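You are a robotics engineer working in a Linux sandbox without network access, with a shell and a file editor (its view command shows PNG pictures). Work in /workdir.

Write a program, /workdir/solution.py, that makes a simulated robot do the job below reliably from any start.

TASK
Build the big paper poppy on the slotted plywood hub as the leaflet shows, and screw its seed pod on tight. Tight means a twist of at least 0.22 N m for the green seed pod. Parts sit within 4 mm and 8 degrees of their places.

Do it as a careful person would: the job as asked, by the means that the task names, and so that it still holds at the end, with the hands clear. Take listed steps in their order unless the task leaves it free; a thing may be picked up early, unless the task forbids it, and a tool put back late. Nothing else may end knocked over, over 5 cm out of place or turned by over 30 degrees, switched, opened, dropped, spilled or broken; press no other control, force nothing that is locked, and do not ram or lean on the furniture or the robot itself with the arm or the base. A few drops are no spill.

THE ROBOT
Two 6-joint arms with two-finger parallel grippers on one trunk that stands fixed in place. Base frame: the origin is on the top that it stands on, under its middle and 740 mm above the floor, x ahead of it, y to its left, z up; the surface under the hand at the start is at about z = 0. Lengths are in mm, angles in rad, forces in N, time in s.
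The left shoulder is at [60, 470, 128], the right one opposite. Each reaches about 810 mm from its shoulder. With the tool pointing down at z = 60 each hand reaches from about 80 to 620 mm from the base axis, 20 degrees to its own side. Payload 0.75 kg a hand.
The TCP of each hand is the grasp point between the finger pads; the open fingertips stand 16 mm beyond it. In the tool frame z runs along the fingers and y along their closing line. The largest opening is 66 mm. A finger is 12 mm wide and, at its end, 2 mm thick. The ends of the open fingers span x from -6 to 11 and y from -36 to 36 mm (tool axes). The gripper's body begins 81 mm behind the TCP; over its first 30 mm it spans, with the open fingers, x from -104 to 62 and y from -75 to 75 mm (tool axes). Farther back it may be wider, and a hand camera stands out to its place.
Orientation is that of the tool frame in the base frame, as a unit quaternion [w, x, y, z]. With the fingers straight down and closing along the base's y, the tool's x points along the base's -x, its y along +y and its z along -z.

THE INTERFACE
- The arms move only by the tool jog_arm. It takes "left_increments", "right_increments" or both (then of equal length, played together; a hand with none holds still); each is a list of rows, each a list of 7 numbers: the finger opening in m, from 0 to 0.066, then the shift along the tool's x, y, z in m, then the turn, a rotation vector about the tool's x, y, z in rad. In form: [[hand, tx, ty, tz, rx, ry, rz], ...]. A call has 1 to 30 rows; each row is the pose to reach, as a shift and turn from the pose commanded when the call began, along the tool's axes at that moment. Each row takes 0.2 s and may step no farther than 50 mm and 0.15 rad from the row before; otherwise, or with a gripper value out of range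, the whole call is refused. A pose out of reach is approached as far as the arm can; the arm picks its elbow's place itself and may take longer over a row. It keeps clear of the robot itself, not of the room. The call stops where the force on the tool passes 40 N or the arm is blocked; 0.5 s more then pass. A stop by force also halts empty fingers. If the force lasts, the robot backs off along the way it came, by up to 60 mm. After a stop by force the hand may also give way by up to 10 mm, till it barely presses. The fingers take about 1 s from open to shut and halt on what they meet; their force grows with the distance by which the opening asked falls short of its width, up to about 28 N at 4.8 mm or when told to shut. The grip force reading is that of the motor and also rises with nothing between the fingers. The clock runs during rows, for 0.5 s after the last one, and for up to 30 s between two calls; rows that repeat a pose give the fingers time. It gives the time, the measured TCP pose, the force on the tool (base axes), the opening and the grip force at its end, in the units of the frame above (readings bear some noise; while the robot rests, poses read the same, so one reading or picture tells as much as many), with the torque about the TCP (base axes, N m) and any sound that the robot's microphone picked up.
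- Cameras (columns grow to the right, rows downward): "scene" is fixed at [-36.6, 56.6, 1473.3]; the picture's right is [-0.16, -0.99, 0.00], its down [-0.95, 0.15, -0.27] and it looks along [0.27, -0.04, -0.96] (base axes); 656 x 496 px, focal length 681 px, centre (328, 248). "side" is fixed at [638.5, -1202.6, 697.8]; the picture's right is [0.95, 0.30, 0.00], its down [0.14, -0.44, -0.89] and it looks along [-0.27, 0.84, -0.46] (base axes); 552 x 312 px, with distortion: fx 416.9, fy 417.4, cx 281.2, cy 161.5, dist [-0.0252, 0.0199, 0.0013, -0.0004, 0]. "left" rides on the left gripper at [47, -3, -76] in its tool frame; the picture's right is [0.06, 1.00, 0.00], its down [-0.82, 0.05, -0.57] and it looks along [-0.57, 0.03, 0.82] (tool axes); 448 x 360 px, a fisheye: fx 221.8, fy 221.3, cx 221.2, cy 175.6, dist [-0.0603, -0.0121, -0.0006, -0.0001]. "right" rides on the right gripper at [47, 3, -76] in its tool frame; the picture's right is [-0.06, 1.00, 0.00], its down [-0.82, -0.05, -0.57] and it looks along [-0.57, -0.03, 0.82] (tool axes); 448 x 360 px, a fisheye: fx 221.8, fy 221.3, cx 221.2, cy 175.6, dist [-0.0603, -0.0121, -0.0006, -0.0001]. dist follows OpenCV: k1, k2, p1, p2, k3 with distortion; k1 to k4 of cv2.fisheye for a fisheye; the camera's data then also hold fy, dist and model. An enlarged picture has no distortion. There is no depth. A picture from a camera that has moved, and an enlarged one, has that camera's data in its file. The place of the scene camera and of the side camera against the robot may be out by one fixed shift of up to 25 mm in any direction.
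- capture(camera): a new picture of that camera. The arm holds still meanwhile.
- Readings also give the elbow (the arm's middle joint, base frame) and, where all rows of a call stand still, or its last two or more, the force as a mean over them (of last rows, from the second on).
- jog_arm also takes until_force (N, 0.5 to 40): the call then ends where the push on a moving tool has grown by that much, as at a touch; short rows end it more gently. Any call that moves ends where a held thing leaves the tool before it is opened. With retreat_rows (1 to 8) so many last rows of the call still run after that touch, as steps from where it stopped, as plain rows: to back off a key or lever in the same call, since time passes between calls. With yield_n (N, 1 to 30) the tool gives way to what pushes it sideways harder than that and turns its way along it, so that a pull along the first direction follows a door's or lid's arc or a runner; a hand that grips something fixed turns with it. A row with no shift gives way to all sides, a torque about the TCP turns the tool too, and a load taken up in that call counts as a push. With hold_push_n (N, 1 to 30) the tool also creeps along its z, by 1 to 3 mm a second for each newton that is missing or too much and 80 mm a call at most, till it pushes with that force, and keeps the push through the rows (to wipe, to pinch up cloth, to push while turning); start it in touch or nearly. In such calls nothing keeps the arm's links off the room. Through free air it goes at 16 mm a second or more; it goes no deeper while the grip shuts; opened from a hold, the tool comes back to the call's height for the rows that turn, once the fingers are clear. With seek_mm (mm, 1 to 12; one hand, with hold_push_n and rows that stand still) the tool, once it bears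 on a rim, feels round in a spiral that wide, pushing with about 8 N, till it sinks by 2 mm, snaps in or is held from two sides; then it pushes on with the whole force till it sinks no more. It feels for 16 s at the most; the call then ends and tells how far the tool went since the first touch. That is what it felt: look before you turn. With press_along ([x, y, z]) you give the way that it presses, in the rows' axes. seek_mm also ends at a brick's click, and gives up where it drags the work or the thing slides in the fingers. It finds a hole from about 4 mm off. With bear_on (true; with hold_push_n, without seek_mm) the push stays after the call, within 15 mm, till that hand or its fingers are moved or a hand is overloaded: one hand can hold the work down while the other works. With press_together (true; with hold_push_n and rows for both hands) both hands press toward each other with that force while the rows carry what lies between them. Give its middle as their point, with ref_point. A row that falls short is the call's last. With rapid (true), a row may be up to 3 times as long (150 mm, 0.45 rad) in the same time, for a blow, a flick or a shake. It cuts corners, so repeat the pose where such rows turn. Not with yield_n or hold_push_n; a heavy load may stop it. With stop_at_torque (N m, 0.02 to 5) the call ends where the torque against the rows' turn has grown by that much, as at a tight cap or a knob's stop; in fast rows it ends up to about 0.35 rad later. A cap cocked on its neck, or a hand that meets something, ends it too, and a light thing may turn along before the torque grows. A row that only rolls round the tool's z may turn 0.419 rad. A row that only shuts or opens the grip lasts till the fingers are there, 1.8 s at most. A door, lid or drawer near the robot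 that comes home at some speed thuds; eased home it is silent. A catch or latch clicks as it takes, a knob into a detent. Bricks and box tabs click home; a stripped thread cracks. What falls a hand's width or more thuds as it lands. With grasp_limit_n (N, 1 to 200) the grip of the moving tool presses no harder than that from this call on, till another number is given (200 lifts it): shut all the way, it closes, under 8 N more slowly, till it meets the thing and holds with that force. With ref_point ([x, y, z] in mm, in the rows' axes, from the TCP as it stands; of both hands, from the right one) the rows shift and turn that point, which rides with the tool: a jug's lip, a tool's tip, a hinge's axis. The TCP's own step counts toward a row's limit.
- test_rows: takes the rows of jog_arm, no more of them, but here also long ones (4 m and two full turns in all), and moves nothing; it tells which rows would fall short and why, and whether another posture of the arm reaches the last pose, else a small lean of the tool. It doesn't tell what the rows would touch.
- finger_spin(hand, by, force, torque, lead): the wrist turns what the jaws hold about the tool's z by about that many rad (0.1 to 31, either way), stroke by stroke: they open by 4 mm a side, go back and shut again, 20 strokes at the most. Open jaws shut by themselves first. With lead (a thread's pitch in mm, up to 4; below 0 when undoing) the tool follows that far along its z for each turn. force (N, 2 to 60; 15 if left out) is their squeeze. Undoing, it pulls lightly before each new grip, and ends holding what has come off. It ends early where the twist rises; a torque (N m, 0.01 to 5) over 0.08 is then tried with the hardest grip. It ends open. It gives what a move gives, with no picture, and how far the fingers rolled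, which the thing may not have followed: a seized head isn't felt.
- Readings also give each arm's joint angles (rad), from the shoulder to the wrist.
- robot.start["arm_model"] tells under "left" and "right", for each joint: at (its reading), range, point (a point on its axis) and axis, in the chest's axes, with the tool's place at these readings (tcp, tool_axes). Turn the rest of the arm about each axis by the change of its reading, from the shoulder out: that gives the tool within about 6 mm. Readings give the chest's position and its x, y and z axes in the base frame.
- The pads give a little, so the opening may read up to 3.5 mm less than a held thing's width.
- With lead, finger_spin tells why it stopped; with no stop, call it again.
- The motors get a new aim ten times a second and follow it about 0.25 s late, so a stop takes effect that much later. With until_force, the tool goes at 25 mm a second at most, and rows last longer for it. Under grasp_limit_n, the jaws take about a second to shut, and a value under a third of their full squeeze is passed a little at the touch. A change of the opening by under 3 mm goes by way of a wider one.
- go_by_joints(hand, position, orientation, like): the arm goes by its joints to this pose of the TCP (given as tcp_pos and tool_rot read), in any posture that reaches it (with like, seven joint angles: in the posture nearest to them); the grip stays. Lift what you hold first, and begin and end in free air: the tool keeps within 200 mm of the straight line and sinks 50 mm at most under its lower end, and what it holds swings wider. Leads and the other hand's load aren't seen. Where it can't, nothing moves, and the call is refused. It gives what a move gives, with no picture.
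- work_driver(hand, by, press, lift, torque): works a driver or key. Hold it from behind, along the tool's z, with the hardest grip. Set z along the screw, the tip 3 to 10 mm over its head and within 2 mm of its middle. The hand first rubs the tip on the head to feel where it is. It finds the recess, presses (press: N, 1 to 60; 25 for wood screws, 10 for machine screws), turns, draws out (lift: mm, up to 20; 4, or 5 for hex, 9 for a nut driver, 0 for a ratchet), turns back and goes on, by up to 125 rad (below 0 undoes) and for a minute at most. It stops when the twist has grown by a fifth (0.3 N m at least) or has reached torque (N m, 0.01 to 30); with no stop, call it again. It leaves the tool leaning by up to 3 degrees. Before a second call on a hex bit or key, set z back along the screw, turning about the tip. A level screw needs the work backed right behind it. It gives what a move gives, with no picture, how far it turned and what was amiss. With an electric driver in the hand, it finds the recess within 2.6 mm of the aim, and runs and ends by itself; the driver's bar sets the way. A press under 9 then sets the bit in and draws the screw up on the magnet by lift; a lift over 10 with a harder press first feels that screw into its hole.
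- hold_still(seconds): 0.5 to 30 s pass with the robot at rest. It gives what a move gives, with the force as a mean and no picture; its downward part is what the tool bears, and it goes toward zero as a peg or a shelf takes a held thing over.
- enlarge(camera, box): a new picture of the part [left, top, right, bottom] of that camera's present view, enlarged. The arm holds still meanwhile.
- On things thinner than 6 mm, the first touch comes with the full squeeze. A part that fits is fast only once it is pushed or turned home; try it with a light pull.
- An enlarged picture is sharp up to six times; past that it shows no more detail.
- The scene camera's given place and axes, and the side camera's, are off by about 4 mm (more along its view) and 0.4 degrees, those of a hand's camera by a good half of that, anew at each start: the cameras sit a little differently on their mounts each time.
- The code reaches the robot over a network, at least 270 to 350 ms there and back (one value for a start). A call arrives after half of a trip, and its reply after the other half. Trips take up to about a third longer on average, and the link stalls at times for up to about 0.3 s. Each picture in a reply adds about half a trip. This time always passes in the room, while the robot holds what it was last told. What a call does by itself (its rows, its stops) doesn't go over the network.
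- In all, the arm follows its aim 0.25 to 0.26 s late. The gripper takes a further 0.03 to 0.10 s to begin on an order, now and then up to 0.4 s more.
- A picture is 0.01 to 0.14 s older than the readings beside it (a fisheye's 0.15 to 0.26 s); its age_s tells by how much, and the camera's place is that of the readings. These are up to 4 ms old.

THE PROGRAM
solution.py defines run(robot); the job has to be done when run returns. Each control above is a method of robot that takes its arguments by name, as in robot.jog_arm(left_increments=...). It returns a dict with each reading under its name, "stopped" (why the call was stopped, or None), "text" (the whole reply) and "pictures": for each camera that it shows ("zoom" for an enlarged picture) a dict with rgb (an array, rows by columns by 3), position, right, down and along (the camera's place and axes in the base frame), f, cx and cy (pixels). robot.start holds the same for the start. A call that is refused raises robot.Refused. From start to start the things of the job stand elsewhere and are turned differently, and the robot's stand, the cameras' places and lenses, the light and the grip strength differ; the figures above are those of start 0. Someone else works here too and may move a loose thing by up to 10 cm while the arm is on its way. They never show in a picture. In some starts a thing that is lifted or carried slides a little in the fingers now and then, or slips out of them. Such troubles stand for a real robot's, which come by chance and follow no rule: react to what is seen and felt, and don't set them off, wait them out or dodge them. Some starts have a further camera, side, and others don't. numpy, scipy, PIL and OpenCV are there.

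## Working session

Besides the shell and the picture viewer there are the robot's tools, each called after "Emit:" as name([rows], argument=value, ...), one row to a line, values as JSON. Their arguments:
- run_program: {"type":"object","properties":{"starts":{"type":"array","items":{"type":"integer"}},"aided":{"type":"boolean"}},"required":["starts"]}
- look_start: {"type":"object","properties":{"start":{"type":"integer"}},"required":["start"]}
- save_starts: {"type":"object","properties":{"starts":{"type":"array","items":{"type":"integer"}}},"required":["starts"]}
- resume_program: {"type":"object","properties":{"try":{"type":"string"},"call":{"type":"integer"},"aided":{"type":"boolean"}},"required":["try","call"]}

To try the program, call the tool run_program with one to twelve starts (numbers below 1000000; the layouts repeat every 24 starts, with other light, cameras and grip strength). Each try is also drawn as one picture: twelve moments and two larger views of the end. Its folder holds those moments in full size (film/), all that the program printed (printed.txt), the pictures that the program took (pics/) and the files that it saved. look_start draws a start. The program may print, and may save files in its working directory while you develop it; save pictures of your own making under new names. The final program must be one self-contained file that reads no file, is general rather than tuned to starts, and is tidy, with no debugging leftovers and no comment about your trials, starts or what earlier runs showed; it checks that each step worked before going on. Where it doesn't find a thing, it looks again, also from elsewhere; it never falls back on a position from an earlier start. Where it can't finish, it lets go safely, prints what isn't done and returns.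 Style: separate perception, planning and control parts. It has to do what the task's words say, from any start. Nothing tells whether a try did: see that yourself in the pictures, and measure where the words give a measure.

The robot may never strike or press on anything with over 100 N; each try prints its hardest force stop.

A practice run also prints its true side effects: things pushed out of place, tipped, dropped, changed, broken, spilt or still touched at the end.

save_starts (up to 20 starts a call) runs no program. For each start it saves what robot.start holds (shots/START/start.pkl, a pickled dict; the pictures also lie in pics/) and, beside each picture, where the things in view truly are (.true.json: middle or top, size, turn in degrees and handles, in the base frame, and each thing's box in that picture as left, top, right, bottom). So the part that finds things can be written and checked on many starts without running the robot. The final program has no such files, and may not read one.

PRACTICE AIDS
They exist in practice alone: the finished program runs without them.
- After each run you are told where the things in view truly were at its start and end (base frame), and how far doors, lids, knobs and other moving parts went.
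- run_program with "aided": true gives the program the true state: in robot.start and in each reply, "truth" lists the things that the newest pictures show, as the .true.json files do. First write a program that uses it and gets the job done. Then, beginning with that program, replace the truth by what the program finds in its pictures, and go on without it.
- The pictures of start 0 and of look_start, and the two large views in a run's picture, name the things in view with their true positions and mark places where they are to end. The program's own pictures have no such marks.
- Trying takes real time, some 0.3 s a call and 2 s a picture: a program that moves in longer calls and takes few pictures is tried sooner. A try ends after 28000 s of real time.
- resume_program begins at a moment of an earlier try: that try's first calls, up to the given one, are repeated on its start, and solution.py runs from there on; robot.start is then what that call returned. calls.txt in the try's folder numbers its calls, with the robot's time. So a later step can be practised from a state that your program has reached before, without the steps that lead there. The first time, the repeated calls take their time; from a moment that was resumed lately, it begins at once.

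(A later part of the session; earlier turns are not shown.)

```bash
cd /workdir/dev; cat e5.py e7.py e8.py e10.py; cat m.py; ls ../runs; ls ../shots/0 ../shots/0/pics
```

```text
def main(robot):
    rig=Rig(robot.start);arms={s:Arm(robot,rig,s) for s in SIDES};eyes=Eyes(robot,rig)
    th=truth_things(robot.start);hub=truth_pose(th[0])
    s='left' if hub[1,3]>0 else 'right';o='right' if s=='left' else 'left';a=arms[s];kind='large' if s=='left' else 'small'
    for x in SIDES: arms[x].resync()
    go(arms[o],frame(DOWN,[250,560*(1 if o=='left' else -1),230]))
    hub=calib(rig,a,eyes,hub,((0,-.55,120),(1.3,-.3,150),(-1.3,-.15,110),(2.5,-.2,110)));print('hub',P(hub),D(rig.mount_errors[s]))
    go(a,frame(DOWN,[200,0,110]));fz=[]
    for op in (66,44,24,8):
        a.grip(op,rows=4);v=eyes.close_up(s,carry(a.pose,(2,0,5)),55,a.pose);fz.append((a.gap,v.rgb.astype('u1'),v.focal,v.centre,inverse(a.pose)@v.pose))
    pickle.dump(fz,open('fz.pkl','wb'));a.grip(40)
    t=[t for t in th if kind in t['name'] and 'board' not in t['name'] and t['tilt']==5][0];pet=truth_pose(t);print('truth',P(pet))
    g=peg_grasp(12*DEG)
    go(a,shift(z=40)@pet@g@shift(z=-70))
    for back in (70,35):
        a.glide(pet@g@shift(z=-back));v=eyes.from_hand(a,carry(pet,(35,0,30)),80)
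        f=align(v,OUTLINES[kind],pet,[.1,.1,.1,8,8,3],(6,4,3,2,1,.5,.5));print('petal',P(f.pose),round(f.share,2),f.count,D(f.spread));pet=f.pose
        draw(v,f'pet{back}',[(OUTLINES[kind],pet,(255,0,255))])
    a.opening=30;a.glide(pet@g@shift(z=-20));a.settle(pet@g@shift(z=-20),(1.2,2));a.glide(pet@g,step=8);print('miss',D(difference(pet@g,a.pose)))
    a.settle(pet@g,(1.2,1.5));print('miss',D(difference(pet@g,a.pose)),a.force)
    a.grip(0);print('gap',a.gap,a.reply[s+'_gripper_force'],a.reply['clock'],a.force);held=inverse(a.pose)@pet
    print(a.glide(shift(z=45)@a.pose,step=8),a.gap,a.force)
    for nm,pt,r in (('h0',(30,0,30),75),('h1',(0,0,16),35)):
        v=eyes.from_hand(a,carry(a.pose@held,pt),r);f=align(v,OUTLINES[kind],a.pose@held,[.1,.1,.1,4,4,4],(3,2,1,.5,.5))
        print('held',D(difference(inverse(g),inverse(a.pose)@f.pose)),round(f.share,2),f.count,D(f.spread));draw(v,nm,[(OUTLINES[kind],f.pose,(255,0,255))]);held=inverse(a.pose)@f.pose
    a.glide(shift(z=60)@a.pose)
    k=max(SLOTS_FOR[kind],key=lambda k:a.kin.slack(rig.angles_for(s,hub@SLOTS[k]@inverse(held))));print('slot',k)
    go(a,shift(z=100)@hub@SLOTS[k]@inverse(held));a.glide(shift(z=16+12)@hub@SLOTS[k]@inverse(held))
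    for it in range(3):
        v=eyes.from_hand(a,carry(hub,(0,0,20)),85);fp=align(v,OUTLINES[kind],a.pose@held,[.03,.03,.03,1,1,1],(1,.5,.5))
        draw(v,f'pre{it}p',[(OUTLINES[kind],fp.pose,(255,0,255))])
        v.cover(carry(fp.pose,PEG_CORNERS));v.cover(carry(fp.pose,BLADES[kind].border),convex=False,margin=2);v.cover(carry(hub,np.r_[circle(12,20),circle(12,38)]));v.cover(carry(hub,np.r_[circle(4,38),circle(4,60)]))
        fh=align(v,hub_outline(range(8)),hub,[.02,.02,.05,4,4,2],(3,2,1,.5,.5));draw(v,f'pre{it}h',[(hub_outline(range(8)),fh.pose,(255,0,255))])
        hub=fh.pose;print('hub',P(hub),round(fh.share,2),fh.count,'peg',D(difference(a.pose@held,fp.pose)),'rel',D(difference(hub@SLOTS[k]@shift(z=16),fp.pose)))
        if it<2: a.glide(hub@SLOTS[k]@shift(z=16+5)@inverse(held))
    save_state('st',rig,arms,hub=hub,held=held,k=k,s=s,kind=kind)
    down=a.pose[:3,:3].T@(0,0,-1.)
    r=robot.jog_arm(**{s+'_increments':[[0,0,0,0,0,0,0]]*3},hold_push_n=10,seek_mm=4,press_along=down.tolist());a.note(r);print(r['text'][:500])
    print('rel',D(difference(hub@SLOTS[k],a.pose@held)),a.force)
    v=eyes.from_hand(a,carry(hub,(0,0,20)),85);draw(v,'post')
def tail(r):
    return ' / '.join(l for l in r['text'].split('\n') if not l.startswith(('left_','right_','chest','left j','right j')))[:420]
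def upright(rig,s,pt,tipz,spin=0):
    d=pt[:2]-rig.arms[s].shoulder[:2];return frame(rot_z(np.arctan2(d[1],d[0])+spin)@DOWN,(*pt[:2],tipz))@shift(-PAD_X,0,-16)
def main(robot):
    rig=Rig(robot.start);arms={s:Arm(robot,rig,s) for s in SIDES};eyes=Eyes(robot,rig)
    th=truth_things(robot.start);hub=truth_pose(th[0]);s='right';a=arms[s]
    T=pickle.load(open('/workdir/dev/truth.pkl','rb'));key=min(T,key=lambda n:np.linalg.norm(np.subtract(T[n][0]['centre'],th[0]['centre'])));th=T[key]
    for x in SIDES: arms[x].resync()
    go(arms['left'],frame(DOWN,[250,560,230]))
    hub=calib(rig,a,eyes,hub);print('hub',P(hub),D(rig.mount_errors[s]))
    for kind,tipz,op,top in (('ring',2.5,66,12),('pod',6,50,30)):
        p=truth_pose([t for t in th if kind in t['name']][0]);p=shift(*p[:3,3]);a.opening=op
        go(a,upright(rig,s,p[:3,3],110));a.glide(upright(rig,s,p[:3,3],55));v=eyes.from_hand(a,p[:3,3]+(0,0,8),45)
        f=align(v,OUTLINES[kind],p,[.01,.01,.001,8,8,1.5],(8,6,4,3,2,1,.5,.5));draw(v,kind+'0',[(OUTLINES[kind],f.pose,(255,0,255))]);print(kind,P(p),P(f.pose),round(f.share,2),f.count);p=f.pose
        a.settle(upright(rig,s,p[:3,3],top+8),(1.,2));G=upright(rig,s,p[:3,3],tipz);a.glide(G,step=8);a.settle(G,(2,1.2));print('miss',D(difference(G,a.pose)),a.force)
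        a.grip(0);print('gap',a.gap,a.reply[s+'_gripper_force']);held=inverse(a.pose)@p;a.glide(shift(z=95)@a.pose,step=15)
        go(a,upright(rig,s,hub[:3,3],100));a.glide(upright(rig,s,hub[:3,3],75))
        for it in range(2):
            v=eyes.from_hand(a,carry(a.pose@held,(0,0,8)),42);tool=rig.tool(s,v.angles);f=align(v,OUTLINES[kind],tool@held,[.04,.04,.001,2,2,2],(3,2,1,.5,.5));draw(v,kind+'1',[(OUTLINES[kind],f.pose,(255,0,255))])
            print('held',D(difference(held,inverse(tool)@f.pose)),round(f.share,2),f.count,D(f.spread));held=inverse(tool)@f.pose
            G=frame(rot_z(heading(a.pose@held)),hub[:3,3]+(0,0,64))@inverse(held);a.settle(G,(.7,2))
        print('at',P(a.pose@held))
        save_state('st'+kind,rig,arms,hub=hub,held=held)
        r=robot.jog_arm(**{s+'_increments':[[0,0,0,0,0,0,0]]*3},hold_push_n=6,seek_mm=3);a.note(r);a.command=a.angles-a.centre;print(tail(r));print('at',P(a.pose@held),a.force)
        draw(eyes.from_hand(a,carry(a.pose@held,(0,0,8)),60),kind+'2')
        if kind=='ring':
            a.grip(66,rows=4);a.glide(shift(z=90)@a.pose,step=15);a.resync();v=eyes.from_hand(a,hub[:3,3]+(0,0,30),80);draw(v,'ring3')
            v.cover(carry(hub,np.r_[circle(32,38),circle(32,60)]));hub=align(v,hub_outline(range(8)),hub,[.002,.002,.05,4,4,.5],(4,3,2,1,.5,.5)).pose;print('hub',P(hub))
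        else:
            for k in range(3):
                r=robot.finger_spin(hand=s,by=20,force=15,torque=0.3,lead=1.25);a.note(r);print(tail(r));print('at',P(a.pose@held),r[s+'_moment'])
                draw(eyes.from_hand(a,hub[:3,3]+(0,0,40),80),f'pod3{k}')
def tail(r):
    return ' / '.join(l for l in r['text'].split('\n') if not l.startswith(('left_','right_','chest','left j','right j','clock')))[:200]
def tr(r):
    return ' '.join('%s %s y%d'%(t['name'].split()[-1],t['centre'],t['yaw']) for t in truth_things(r) if t['name'].split()[-1] in('hub','pod'))
def lever(a):
    sh,el,wr=a.kin.joints_at(a.angles);tip=a.pose[:3,3];lv=np.array([0,np.linalg.norm((tip-sh)[:2]),np.linalg.norm((tip-el)[:2]),0,0,0]);return lv/(lv@lv)
def roll(a,by,sink=0,rate=.4,**kw):
    n=int(abs(by)/rate)+1;c0=a.command.copy();lv=lever(a);cs=[c0+lv*sink*j/n+np.r_[0,0,0,0,0,by*j/n] for j in range(1,n+1)]
    rows=[]
    for j,c in enumerate(cs):
        rows.append([a.opening/1000,0,0,sink*(j+1)/n/1000,0,0,by*(j+1)/n])
    a.note(a.robot.jog_arm(right_increments=rows,**kw));a.command=a.kin.backward(a.kin.forward(c0)@shift(z=sink));a.command[5]=c0[5]+by
    if a.reply['stopped']: a.command[5]=a.angles[5]
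def main(robot):
    robot,rig,arms,eyes,kw=load_state(robot,'/workdir/runs/015_start1/stpod.pkl');hub=kw['hub'];held=kw['held'];s='right';a=arms[s]
    a.glide(shift(z=-6.5)@a.pose,step=3);print(P(a.pose@held),a.force)
    a.grip(46,rows=3);pod=shift(*hub[:2,3],57)
    for k in range(12):
        d=pod[:2,3]-a.kin.shoulder[:2];G=frame(rot_z(np.arctan2(d[1],d[0])+(2.75 if k<10 else 0))@DOWN,pod[:3,3]+(0,0,16+9))
        q=rig.angles_for(s,G);roll(a,q[5]-a.angles[5]);a.resync()
        v=eyes.from_hand(a,pod[:3,3]+(0,0,15),30);f=align(v,OUTLINES['pod'],pod,[.01,.01,.001,3,3,.5],(4,3,2,1,.5,.5));draw(v,f'pod{k}',[(OUTLINES['pod'],f.pose,(255,0,255))]);pod=shift(*f.pose[:2,3],max(50,57.5-1.1*k))
        G[:3,3]=pod[:3,3]+(0,0,25);a.settle(G,(1.,2),tries=3,lever=10);m=carry(inverse(a.pose),pod[:3,3]);a.grip(0);p0=a.pose;q0=a.angles[5]
        want=6 if k<2 else 15 if k<10 else 30;a.send([a.command+lever(a)*(11 if k<2 else 19)])
        for j in range(4):
            if a.force[2]>want-2: break
            a.send([a.command+lever(a)*min((want-a.force[2])/.75,8)])
        f0=a.force
        if k<10: roll(a,5.5,1.1,rate=.4 if k<6 else .2,stop_at_torque=.3)
        else:
            for j in range(6): roll(a,.15*(1 if k==11 else -1),0,rate=.1);print('   ',a.reply['right_moment'],'%.3f'%(a.angles[5]-q0),a.force,tail(a.reply))
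            if k==10: roll(a,1.5,0,rate=.1);print(a.reply['right_moment'])
        r=a.reply
        print(k,m[:2],'d',a.pose[:3,3]-p0[:3,3],'roll %.2f'%(a.angles[5]-q0),r['right_moment'],f0,a.force,tail(r),tr(robot.capture(camera='right')))
        a.command[:5]=(a.angles-a.centre)[:5];a.resync();a.grip(46,rows=3)
def tail(r):
    return ' / '.join(l for l in r['text'].split('\n') if not l.startswith(('left_','right_','chest','left j','right j')))[:300]
def tr(r):
    return ' '.join('%s %s y%d t%d'%(t['name'].split()[-1],t['centre'],t['yaw'],t['tilt']) for t in truth_things(r) if t['name'].split()[-1]=='hub' or ('petal' in t['name'] and t['centre'][2]>40))
def lever(a):
    sh,el,wr=a.kin.joints_at(a.angles);tip=a.pose[:3,3];lv=np.array([0,np.linalg.norm((tip-sh)[:2]),np.linalg.norm((tip-el)[:2]),0,0,0]);return lv/(lv@lv)
def main(robot):
    robot,rig,arms,eyes,kw=load_state(robot,'/workdir/runs/012_start1/st.pkl');hub=kw['hub'];held=kw['held'];s='right';a=arms[s];k=kw['k']
    a.resync();G=hub@SLOTS[k]@shift(z=19)@inverse(held);a.settle(G,(.6,2),tries=6,lever=35)
    rel=lambda:D(difference(hub@SLOTS[k],a.pose@held))
    print(rel())
    for j in range(7):
        a.send([a.command+(rig.angles_for(s,shift(z=-4)@a.pose)-a.angles)]);print(j,rel(),a.force,tail(a.reply))
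    print(tr(robot.capture(camera='right')));c=a.command.copy()
    for j in range(4):
        a.send([a.command+lever(a)*4]);print('p',rel(),a.force,tail(a.reply))
    print(tr(robot.capture(camera='right')))
    a.command=a.angles-a.centre;a.resync();p=a.pose
    for j in range(1,4):
        a.follow([rig.angles_for(s,shift(z=3*j)@p)],learn=False);print('u',rel(),a.force,tail(a.reply),tr(robot.capture(camera='right')))
#!/usr/bin/env python3
"""montage: m.py out cols scale files..."""
import sys
from PIL import Image, ImageDraw
out,cols,sc=sys.argv[1],int(sys.argv[2]),float(sys.argv[3])
ims=[Image.open(n).convert('RGB') for n in sys.argv[4:]]
ims=[i.resize((int(i.size[0]*sc),int(i.size[1]*sc)),Image.LANCZOS) for i in ims]
w=max(i.size[0] for i in ims);h=max(i.size[1] for i in ims)
W=Image.new('RGB',(w*cols,h*((len(ims)+cols-1)//cols)))
for j,i in enumerate(ims):
    ImageDraw.Draw(i).text((3,3),sys.argv[4+j].split('/')[-1][:-4],fill=(255,255,0))
    W.paste(i,((j%cols)*w,(j//cols)*h))
W.save('/workdir/v/'+out+'.png')
003_start0
004_start0
005_start0
006_start0
007_start1
007_start2
007_start3
008_start1
008_start2
008_start3
009_start2
009_start3
010_start1
010_start2
010_start3
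011_start1
011_start2
011_start3
012_start1
012_start2
013_start4
013_start5
014_start4
014_start6
015_start1
015_start6
016_start1
017_start3
018_start1
019_start1
020_start1
../shots/0:
pics
start.pkl

../shots/0/pics:
000_left.json
000_left.png
000_left.true.json
000_right.json
000_right.png
000_right.true.json
000_scene.json
000_scene.png
000_scene.true.json
000_side.json
000_side.png
000_side.true.json
```

```bash
cd /workdir/dev; python3 -c "
import pickle
T=pickle.load(open('truth.pkl','rb'))
for t in T[0]: print(t)
for n in range(24):
    print(n, ' '.join('%s(%d,%d,%d,y%d,t%d)'%(t['name'].replace('petal','p').replace(' ','')[:10],*t['centre'],t['yaw'],t.get('tilt',0)) for t in T[n] if 'petal' in t['name'] or 'hub' in t['name'] or 'ring' in t['name'] or 'pod' in t['name']))
"
```

```text
{'name': 'slotted plywood hub', 'centre': [425.0, -102.0, 30.0], 'size': [136.0, 136.0, 60.0], 'yaw': 90.0, 'tilt': 0, 'foot_top_z': [0.0, 60.0], 'box': [336, 182, 397, 242]}
{'name': 'large red petal', 'centre': [220.0, 317.0, 36.0], 'size': [117.0, 142.0, 57.0], 'yaw': 104.0, 'tilt': 5, 'foot_top_z': [2.0, 70.0], 'box': [159, 301, 215, 364]}
{'name': 'large red petal', 'centre': [519.0, 356.0, 8.0], 'size': [117.0, 142.0, 57.0], 'yaw': 90.0, 'tilt': 22, 'foot_top_z': [-40.0, 57.0], 'box': [132, 172, 188, 232]}
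{'name': 'large red petal', 'centre': [255.0, 175.0, 36.0], 'size': [117.0, 142.0, 57.0], 'yaw': 104.0, 'tilt': 5, 'foot_top_z': [2.0, 70.0], 'box': [221, 273, 280, 336]}
{'name': 'large red petal', 'centre': [439.0, 183.0, 22.0], 'size': [117.0, 142.0, 57.0], 'yaw': -162.0, 'tilt': 23, 'foot_top_z': [-39.0, 84.0], 'box': [211, 197, 248, 249]}
{'name': 'small orange petal', 'centre': [271.0, -9.0, 9.0], 'size': [97.0, 104.0, 89.0], 'yaw': -7.0, 'tilt': 41, 'foot_top_z': [-57.0, 74.0], 'box': [312, 259, 360, 315]}
{'name': 'small orange petal', 'centre': [478.0, -261.0, 9.0], 'size': [97.0, 104.0, 89.0], 'yaw': -78.0, 'tilt': 41, 'foot_top_z': [-57.0, 74.0], 'box': [418, 150, 460, 188]}
{'name': 'small orange petal', 'centre': [50.0, -302.0, 9.0], 'size': [97.0, 104.0, 89.0], 'yaw': -123.0, 'tilt': 41, 'foot_top_z': [-57.0, 74.0], 'box': [459, 346, 520, 397]}
{'name': 'small orange petal', 'centre': [515.0, -406.0, 9.0], 'size': [97.0, 104.0, 89.0], 'yaw': -104.0, 'tilt': 41, 'foot_top_z': [-57.0, 74.0], 'box': [462, 133, 516, 176]}
{'name': 'black stamen ring', 'centre': [440.0, 27.0, 6.0], 'size': [58.0, 58.0, 12.0], 'yaw': 145.0, 'tilt': 0, 'foot_top_z': [0.0, 12.0]}
{'name': 'green seed pod', 'centre': [180.0, -105.0, 15.0], 'size': [34.0, 34.0, 30.0], 'yaw': -108.0, 'tilt': 0, 'foot_top_z': [0.0, 30.0], 'box': [379, 310, 395, 326]}
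{'name': 'large petal board', 'centre': [334.0, 214.0, 14.0], 'size': [196.0, 222.0, 27.0], 'yaw': -76.0, 'tilt': 0, 'foot_top_z': [0.0, 27.0], 'box': [172, 225, 291, 336]}
{'name': 'small petal board', 'centre': [354.0, -304.0, 14.0], 'size': [178.0, 188.0, 27.0], 'yaw': -90.0, 'tilt': 0, 'foot_top_z': [0.0, 27.0], 'box': [420, 184, 510, 276]}
{'name': 'leaflet', 'centre': [682.0, 4.0, 133.0], 'size': [420.0, 193.0, 265.0], 'yaw': -92.0, 'tilt': 0, 'foot_top_z': [0.0, 265.0], 'box': [190, 21, 400, 163]}
0 slottedply(425,-102,30,y90,t0) largeredp(220,317,36,y104,t5) largeredp(519,356,8,y90,t22) largeredp(255,175,36,y104,t5) largeredp(439,183,22,y-162,t23) smallorang(271,-9,9,y-7,t41) smallorang(478,-261,9,y-78,t41) smallorang(50,-302,9,y-123,t41) smallorang(515,-406,9,y-104,t41) blackstame(440,27,6,y145,t0) greenseedp(180,-105,15,y-108,t0) largepboar(334,214,14,y-76,t0) smallpboar(354,-304,14,y-90,t0)
1 slottedply(301,-71,30,y-94,t0) largeredp(236,356,14,y-69,t17) largeredp(470,410,8,y18,t22) largeredp(285,194,36,y90,t5) largeredp(481,105,20,y151,t28) smallorang(229,-281,15,y-43,t35) smallorang(507,-54,9,y113,t41) smallorang(285,-414,53,y-90,t5) smallorang(460,-476,9,y41,t41) blackstame(101,-31,6,y11,t0) greenseedp(140,-152,15,y-105,t0) largepboar(371,213,14,y-90,t0) smallpboar(354,-304,14,y-90,t0)
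2 slottedply(360,73,30,y-99,t0) largeredp(269,499,8,y179,t22) largeredp(434,496,8,y-96,t22) largeredp(285,294,36,y90,t5) largeredp(457,294,36,y90,t5) smallorang(123,89,9,y-140,t41) smallorang(458,-148,26,y-173,t47) smallorang(339,-445,9,y-121,t41) smallorang(156,-270,9,y-126,t41) blackstame(149,320,6,y-33,t0) greenseedp(502,-4,15,y-96,t0) largepboar(371,313,14,y-90,t0) smallpboar(407,-211,14,y-84,t0)
3 slottedply(475,-131,30,y-84,t0) largeredp(187,322,8,y117,t22) largeredp(502,375,8,y128,t22) largeredp(318,93,36,y93,t5) largeredp(490,101,36,y93,t5) smallorang(109,-281,9,y116,t41) smallorang(492,-309,12,y-69,t46) smallorang(212,-565,9,y108,t41) smallorang(565,-495,9,y116,t41) blackstame(153,101,6,y172,t0) greenseedp(342,-181,15,y166,t0) smallpboar(381,-383,14,y-104,t0) largepboar(403,116,14,y-87,t0)
4 slottedply(347,2,30,y-90,t0) largeredp(285,305,20,y57,t29) largeredp(586,476,8,y143,t22) largeredp(163,-14,8,y-36,t22) largeredp(493,217,18,y-167,t20) smallorang(446,-159,12,y-52,t46) smallorang(474,-35,9,y-180,t41) smallorang(294,-371,11,y30,t45) smallorang(466,-433,9,y144,t41) blackstame(511,69,6,y-162,t0) greenseedp(221,-214,15,y-157,t0) smallpboar(354,-254,14,y-90,t0) largepboar(408,253,14,y-88,t0)
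5 slottedply(468,-26,30,y-11,t0) largeredp(255,377,8,y108,t22) largeredp(455,413,8,y55,t22) largeredp(150,183,8,y-139,t22) largeredp(457,194,36,y90,t5) smallorang(96,-247,9,y-67,t41) smallorang(451,-210,24,y-109,t26) smallorang(272,-473,9,y45,t41) smallorang(413,-510,9,y-82,t41) blackstame(178,11,6,y108,t0) greenseedp(295,7,15,y-52,t0) largepboar(371,213,14,y-90,t0) smallpboar(367,-299,14,y-90,t0)
6 slottedply(407,-68,30,y-77,t0) largeredp(301,495,8,y-46,t22) largeredp(570,367,8,y-87,t22) largeredp(252,237,36,y92,t5) largeredp(449,156,18,y89,t28) smallorang(287,-243,53,y-96,t5) smallorang(124,-236,9,y-93,t41) smallorang(326,-399,9,y177,t41) smallorang(490,-292,9,y-62,t41) blackstame(165,1,6,y-81,t0) greenseedp(263,-101,15,y-55,t0) largepboar(337,258,14,y-88,t0) smallpboar(354,-268,14,y-96,t0)
7 slottedply(385,59,30,y-174,t0) largeredp(297,477,8,y-12,t22) largeredp(588,440,8,y-174,t22) largeredp(95,219,8,y167,t22) largeredp(466,252,36,y92,t5) smallorang(123,-144,9,y-124,t41) smallorang(472,-165,22,y136,t28) smallorang(270,-391,9,y-15,t41) smallorang(432,-416,9,y130,t41) blackstame(176,12,6,y-5,t0) greenseedp(516,-32,15,y-140,t0) smallpboar(354,-204,14,y-90,t0) largepboar(379,269,14,y-88,t0)
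8 slottedply(387,98,30,y-97,t0) largeredp(268,530,8,y11,t22) largeredp(573,410,8,y22,t22) largeredp(0,176,8,y176,t22) largeredp(396,277,17,y171,t21) smallorang(97,-126,9,y109,t41) smallorang(425,-68,9,y-86,t41) smallorang(279,-368,9,y41,t41) smallorang(444,-333,9,y-34,t41) blackstame(229,129,6,y44,t0) greenseedp(193,-18,15,y30,t0) largepboar(321,313,14,y-90,t0) smallpboar(233,-185,14,y-79,t0)
9 slottedply(379,-145,30,y9,t0) largeredp(120,285,8,y-128,t22) largeredp(635,228,8,y-41,t22) largeredp(238,70,12,y84,t27) largeredp(450,73,36,y88,t5) smallorang(74,-240,9,y81,t41) smallorang(436,-351,53,y-88,t5) smallorang(325,-616,9,y-93,t41) smallorang(522,-523,9,y-79,t41) blackstame(221,-176,6,y111,t0) greenseedp(120,-1,15,y79,t0) largepboar(365,96,14,y-92,t0) smallpboar(368,-372,14,y-88,t0)
10 slottedply(370,5,30,y92,t0) largeredp(274,444,10,y-16,t24) largeredp(544,539,8,y36,t22) largeredp(281,197,23,y102,t7) largeredp(451,287,17,y-144,t20) smallorang(171,-120,9,y-36,t41) smallorang(465,-164,17,y-177,t38) smallorang(218,-341,9,y102,t41) smallorang(390,-406,9,y-103,t41) blackstame(76,182,6,y25,t0) greenseedp(496,60,15,y73,t0) smallpboar(354,-204,14,y-90,t0) largepboar(359,306,14,y-87,t0)
11 slottedply(474,87,30,y-78,t0) largeredp(191,617,8,y83,t22) largeredp(525,617,8,y92,t22) largeredp(203,296,36,y104,t5) largeredp(477,304,8,y-3,t22) smallorang(266,-65,19,y-5,t39) smallorang(423,-86,53,y-90,t5) smallorang(269,-270,9,y-95,t41) smallorang(431,-326,9,y-26,t41) blackstame(215,120,6,y-124,t0) greenseedp(106,-27,15,y116,t0) smallpboar(354,-104,14,y-90,t0) largepboar(282,335,14,y-76,t0)
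12 slottedply(361,194,30,y-8,t0) largeredp(224,593,8,y175,t22) largeredp(431,527,10,y-9,t25) largeredp(252,377,36,y91,t5) largeredp(424,381,36,y91,t5) smallorang(136,152,9,y80,t41) smallorang(541,-219,9,y50,t41) smallorang(218,-273,9,y23,t41) smallorang(180,-25,9,y160,t41) blackstame(227,248,6,y84,t0) greenseedp(199,-170,15,y-73,t0) smallpboar(354,-104,14,y-90,t0) largepboar(338,398,14,y-89,t0)
13 slottedply(415,-7,30,y-12,t0) largeredp(261,505,8,y85,t22) largeredp(478,470,8,y-28,t22) largeredp(235,244,36,y90,t5) largeredp(422,227,18,y-167,t20) smallorang(10,-247,9,y145,t41) smallorang(492,-245,9,y47,t41) smallorang(121,-10,9,y171,t41) smallorang(323,-522,9,y-63,t41) blackstame(275,106,6,y57,t0) greenseedp(179,-123,15,y13,t0) smallpboar(304,-254,14,y-90,t0) largepboar(321,263,14,y-90,t0)
14 slottedply(300,-50,30,y-90,t0) largeredp(250,394,8,y84,t22) largeredp(408,357,8,y-1,t22) largeredp(217,214,36,y79,t5) largeredp(385,180,36,y79,t5) smallorang(69,-198,9,y24,t41) smallorang(481,-63,9,y61,t41) smallorang(213,-400,12,y-30,t46) smallorang(464,-338,9,y-23,t41) blackstame(177,-37,6,y-10,t0) greenseedp(410,33,15,y74,t0) largepboar(305,215,14,y-101,t0) smallpboar(304,-304,14,y-90,t0)
15 slottedply(336,39,30,y-179,t0) largeredp(255,519,8,y-164,t22) largeredp(474,549,8,y179,t22) largeredp(182,257,16,y-79,t27) largeredp(401,232,36,y80,t5) smallorang(305,-142,53,y-89,t5) smallorang(520,40,9,y-43,t41) smallorang(164,-319,9,y156,t41) smallorang(540,-328,9,y108,t41) blackstame(174,-1,6,y-169,t0) greenseedp(525,-114,15,y-153,t0) largepboar(319,265,14,y-100,t0) smallpboar(375,-159,14,y-89,t0)
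16 slottedply(141,108,30,y1,t0) largeredp(204,603,8,y80,t22) largeredp(407,490,36,y90,t5) largeredp(46,305,8,y-122,t22) largeredp(434,301,21,y159,t23) smallorang(117,-158,9,y-167,t41) smallorang(473,85,9,y94,t41) smallorang(170,-327,9,y12,t41) smallorang(483,-290,9,y-5,t41) blackstame(138,-40,6,y103,t0) greenseedp(307,108,15,y-170,t0) largepboar(321,363,14,y-90,t0) smallpboar(304,-154,14,y-90,t0)
17 slottedply(355,-1,30,y-176,t0) largeredp(234,505,8,y53,t22) largeredp(537,503,8,y74,t22) largeredp(301,253,36,y74,t5) largeredp(466,207,36,y74,t5) smallorang(173,1,9,y-70,t41) smallorang(509,-176,9,y-65,t41) smallorang(126,-283,23,y71,t27) smallorang(525,-368,9,y-102,t41) blackstame(142,233,6,y138,t0) greenseedp(511,43,15,y-74,t0) smallpboar(245,-223,14,y-118,t0) largepboar(389,248,14,y-106,t0)
18 slottedply(406,-93,30,y-50,t0) largeredp(113,307,8,y93,t22) largeredp(453,343,8,y-38,t22) largeredp(285,94,36,y90,t5) largeredp(457,94,36,y90,t5) smallorang(179,-40,9,y103,t41) smallorang(469,-419,53,y-100,t5) smallorang(120,-210,9,y-112,t41) smallorang(526,-538,9,y87,t41) blackstame(280,-251,6,y1,t0) greenseedp(427,-246,15,y-13,t0) largepboar(371,113,14,y-90,t0) smallpboar(398,-425,14,y-100,t0)
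19 slottedply(424,151,30,y40,t0) largeredp(264,588,8,y20,t22) largeredp(546,556,8,y96,t22) largeredp(250,345,36,y93,t5) largeredp(422,353,36,y93,t5) smallorang(24,132,9,y175,t41) smallorang(440,-110,9,y-136,t41) smallorang(173,-286,9,y-18,t41) smallorang(445,-320,9,y5,t41) blackstame(233,151,6,y-118,t0) greenseedp(182,-15,15,y124,t0) largepboar(335,368,14,y-87,t0) smallpboar(274,-163,14,y-101,t0)
20 slottedply(328,117,30,y120,t0) largeredp(328,510,10,y-171,t25) largeredp(525,591,8,y-148,t22) largeredp(106,310,8,y115,t22) largeredp(484,325,36,y77,t5) smallorang(159,-99,9,y-102,t41) smallorang(494,-147,9,y-87,t41) smallorang(528,10,9,y28,t41) smallorang(449,-311,9,y-32,t41) blackstame(137,33,6,y14,t0) greenseedp(273,-288,15,y-102,t0) smallpboar(300,-108,14,y-84,t0) largepboar(404,362,14,y-103,t0)
21 slottedply(473,34,30,y93,t0) largeredp(261,488,8,y163,t22) largeredp(463,405,9,y-43,t23) largeredp(268,247,36,y84,t5) largeredp(439,228,36,y84,t5) smallorang(28,-139,9,y135,t41) smallorang(471,-186,11,y-134,t46) smallorang(259,-382,9,y49,t41) smallorang(423,-346,9,y4,t41) blackstame(272,5,6,y-44,t0) greenseedp(186,-16,15,y-68,t0) smallpboar(346,-184,14,y-99,t0) largepboar(355,256,14,y-96,t0)
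22 slottedply(314,-1,30,y0,t0) largeredp(285,511,8,y33,t22) largeredp(617,381,8,y-92,t22) largeredp(273,273,36,y87,t5) largeredp(465,187,18,y67,t32) smallorang(155,-120,9,y-9,t41) smallorang(508,-174,9,y-32,t41) smallorang(209,-246,9,y114,t41) smallorang(399,-375,9,y154,t41) blackstame(295,121,6,y100,t0) greenseedp(492,-31,15,y-20,t0) largepboar(360,286,14,y-93,t0) smallpboar(336,-188,14,y-89,t0)
23 slottedply(394,168,30,y-103,t0) largeredp(297,594,8,y111,t22) largeredp(508,561,8,y8,t22) largeredp(223,347,36,y89,t5) largeredp(395,344,36,y89,t5) smallorang(168,28,9,y0,t41) smallorang(423,-86,53,y-90,t5) smallorang(200,-286,9,y-12,t41) smallorang(510,-294,9,y-15,t41) blackstame(233,165,6,y-3,t0) greenseedp(386,40,15,y-83,t0) smallpboar(354,-104,14,y-90,t0) largepboar(309,364,14,y-91,t0)
```

View /workdir/start0/pics/000_scene.png

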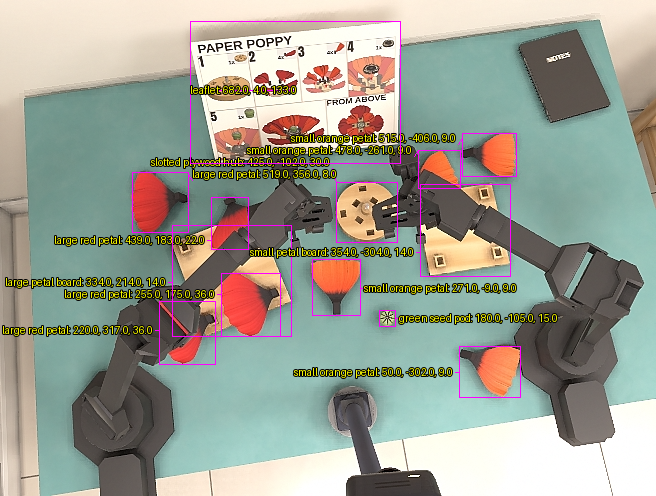

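View /workdir/start0/pics/000_side.png

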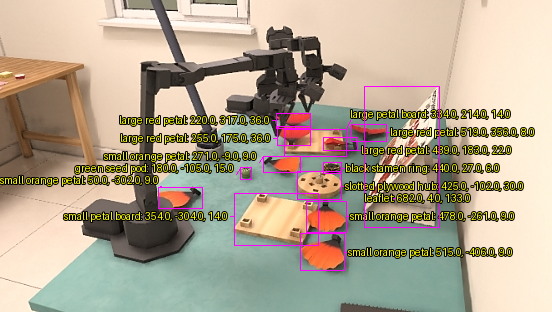

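```bash
cd /workdir; ls runs/*/ | head -150; ls v pics
```

```text
runs/003_start0/:
calls.txt
film.png
hub.png
l1.png
l2.png
leaf.png
leaf1.png
leaf2.png
leaf3.png
leaf4.png
pet.png
pet2.png
printed.txt
r1.png
r2.png
side1.png
side2.png
solution.py

runs/004_start0/:
calls.txt
film.png
h0.png
h1.png
h2.png
h3.png
h4.png
hz0.png
hz1.png
hz2.png
hz3.png
hz4.png
log.pkl
printed.txt
s0.png
s1.png
s10.png
s2.png
s3.png
s4.png
s5.png
s6.png
s7.png
s8.png
s9.png
sc.png
solution.py

runs/005_start0/:
calls.txt
film.png
log.pkl
printed.txt
solution.py

runs/006_start0/:
calls.txt
end.png
film.png
g0.png
g1.png
g2.png
gs0.png
gs1.png
gs2.png
hg0.png
hg1.png
hg2.png
hub0.png
hub1.png
log.pkl
lp0.png
lp1.png
lp2.png
lp3.png
lp4.png
lp5.png
lp6.png
lp7.png
lpp0.png
lpp1.png
lpp2.png
lq0.png
lq1.png
lq2.png
lq3.png
lr0.png
lr1.png
lr2.png
pod0.png
pod1.png
printed.txt
ring0.png
ring1.png
solution.py
sp0.png
sp1.png
sp2.png
sp3.png
sp4.png
sp5.png
sp6.png
sp8.png
spp0.png
spp1.png
spp2.png

runs/007_start1/:
film.png
printed.txt
solution.py

runs/007_start2/:
calls.txt
film.png
printed.txt
solution.py

runs/007_start3/:
film.png
printed.txt
solution.py

runs/008_start1/:
calls.txt
film.png
printed.txt
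solution.py

runs/008_start2/:
calls.txt
film.png
printed.txt
solution.py

runs/008_start3/:
calls.txt
film.png
printed.txt
solution.py

runs/009_start2/:
calls.txt
film.png
printed.txt
solution.py

runs/009_start3/:
calls.txt
pics:

v:
a.png
b.png
c.png
f0.jpg
f2.jpg
f4.jpg
f6.jpg
scenes0.png
scenes1.png
```

```bash
cd /workdir; python3 dev/m.py a 2 0.9 runs/003_start0/leaf1.png runs/003_start0/leaf2.png runs/003_start0/leaf3.png runs/003_start0/leaf4.png; python3 -c "
from PIL import Image; print(Image.open('v/a.png').size)"; ls runs/019_start1 runs/015_start1 runs/012_start1
```

```text
(1180, 892)
runs/012_start1:
calls.txt
film.png
fz.pkl
h0.jpg
h1.jpg
pet35.jpg
pet70.jpg
post.jpg
pre0h.jpg
pre0p.jpg
pre1h.jpg
pre1p.jpg
pre2h.jpg
pre2p.jpg
printed.txt
solution.py
st.pkl

runs/015_start1:
calls.txt
film.png
pod0.jpg
pod1.jpg
pod2.jpg
pod30.jpg
pod31.jpg
pod32.jpg
printed.txt
ring0.jpg
ring1.jpg
ring2.jpg
ring3.jpg
solution.py
stpod.pkl
string.pkl

runs/019_start1:
calls.txt
film.png
pod0.jpg
pod1.jpg
pod10.jpg
pod11.jpg
pod2.jpg
pod3.jpg
pod4.jpg
pod5.jpg
pod6.jpg
pod7.jpg
pod8.jpg
pod9.jpg
printed.txt
solution.py
```

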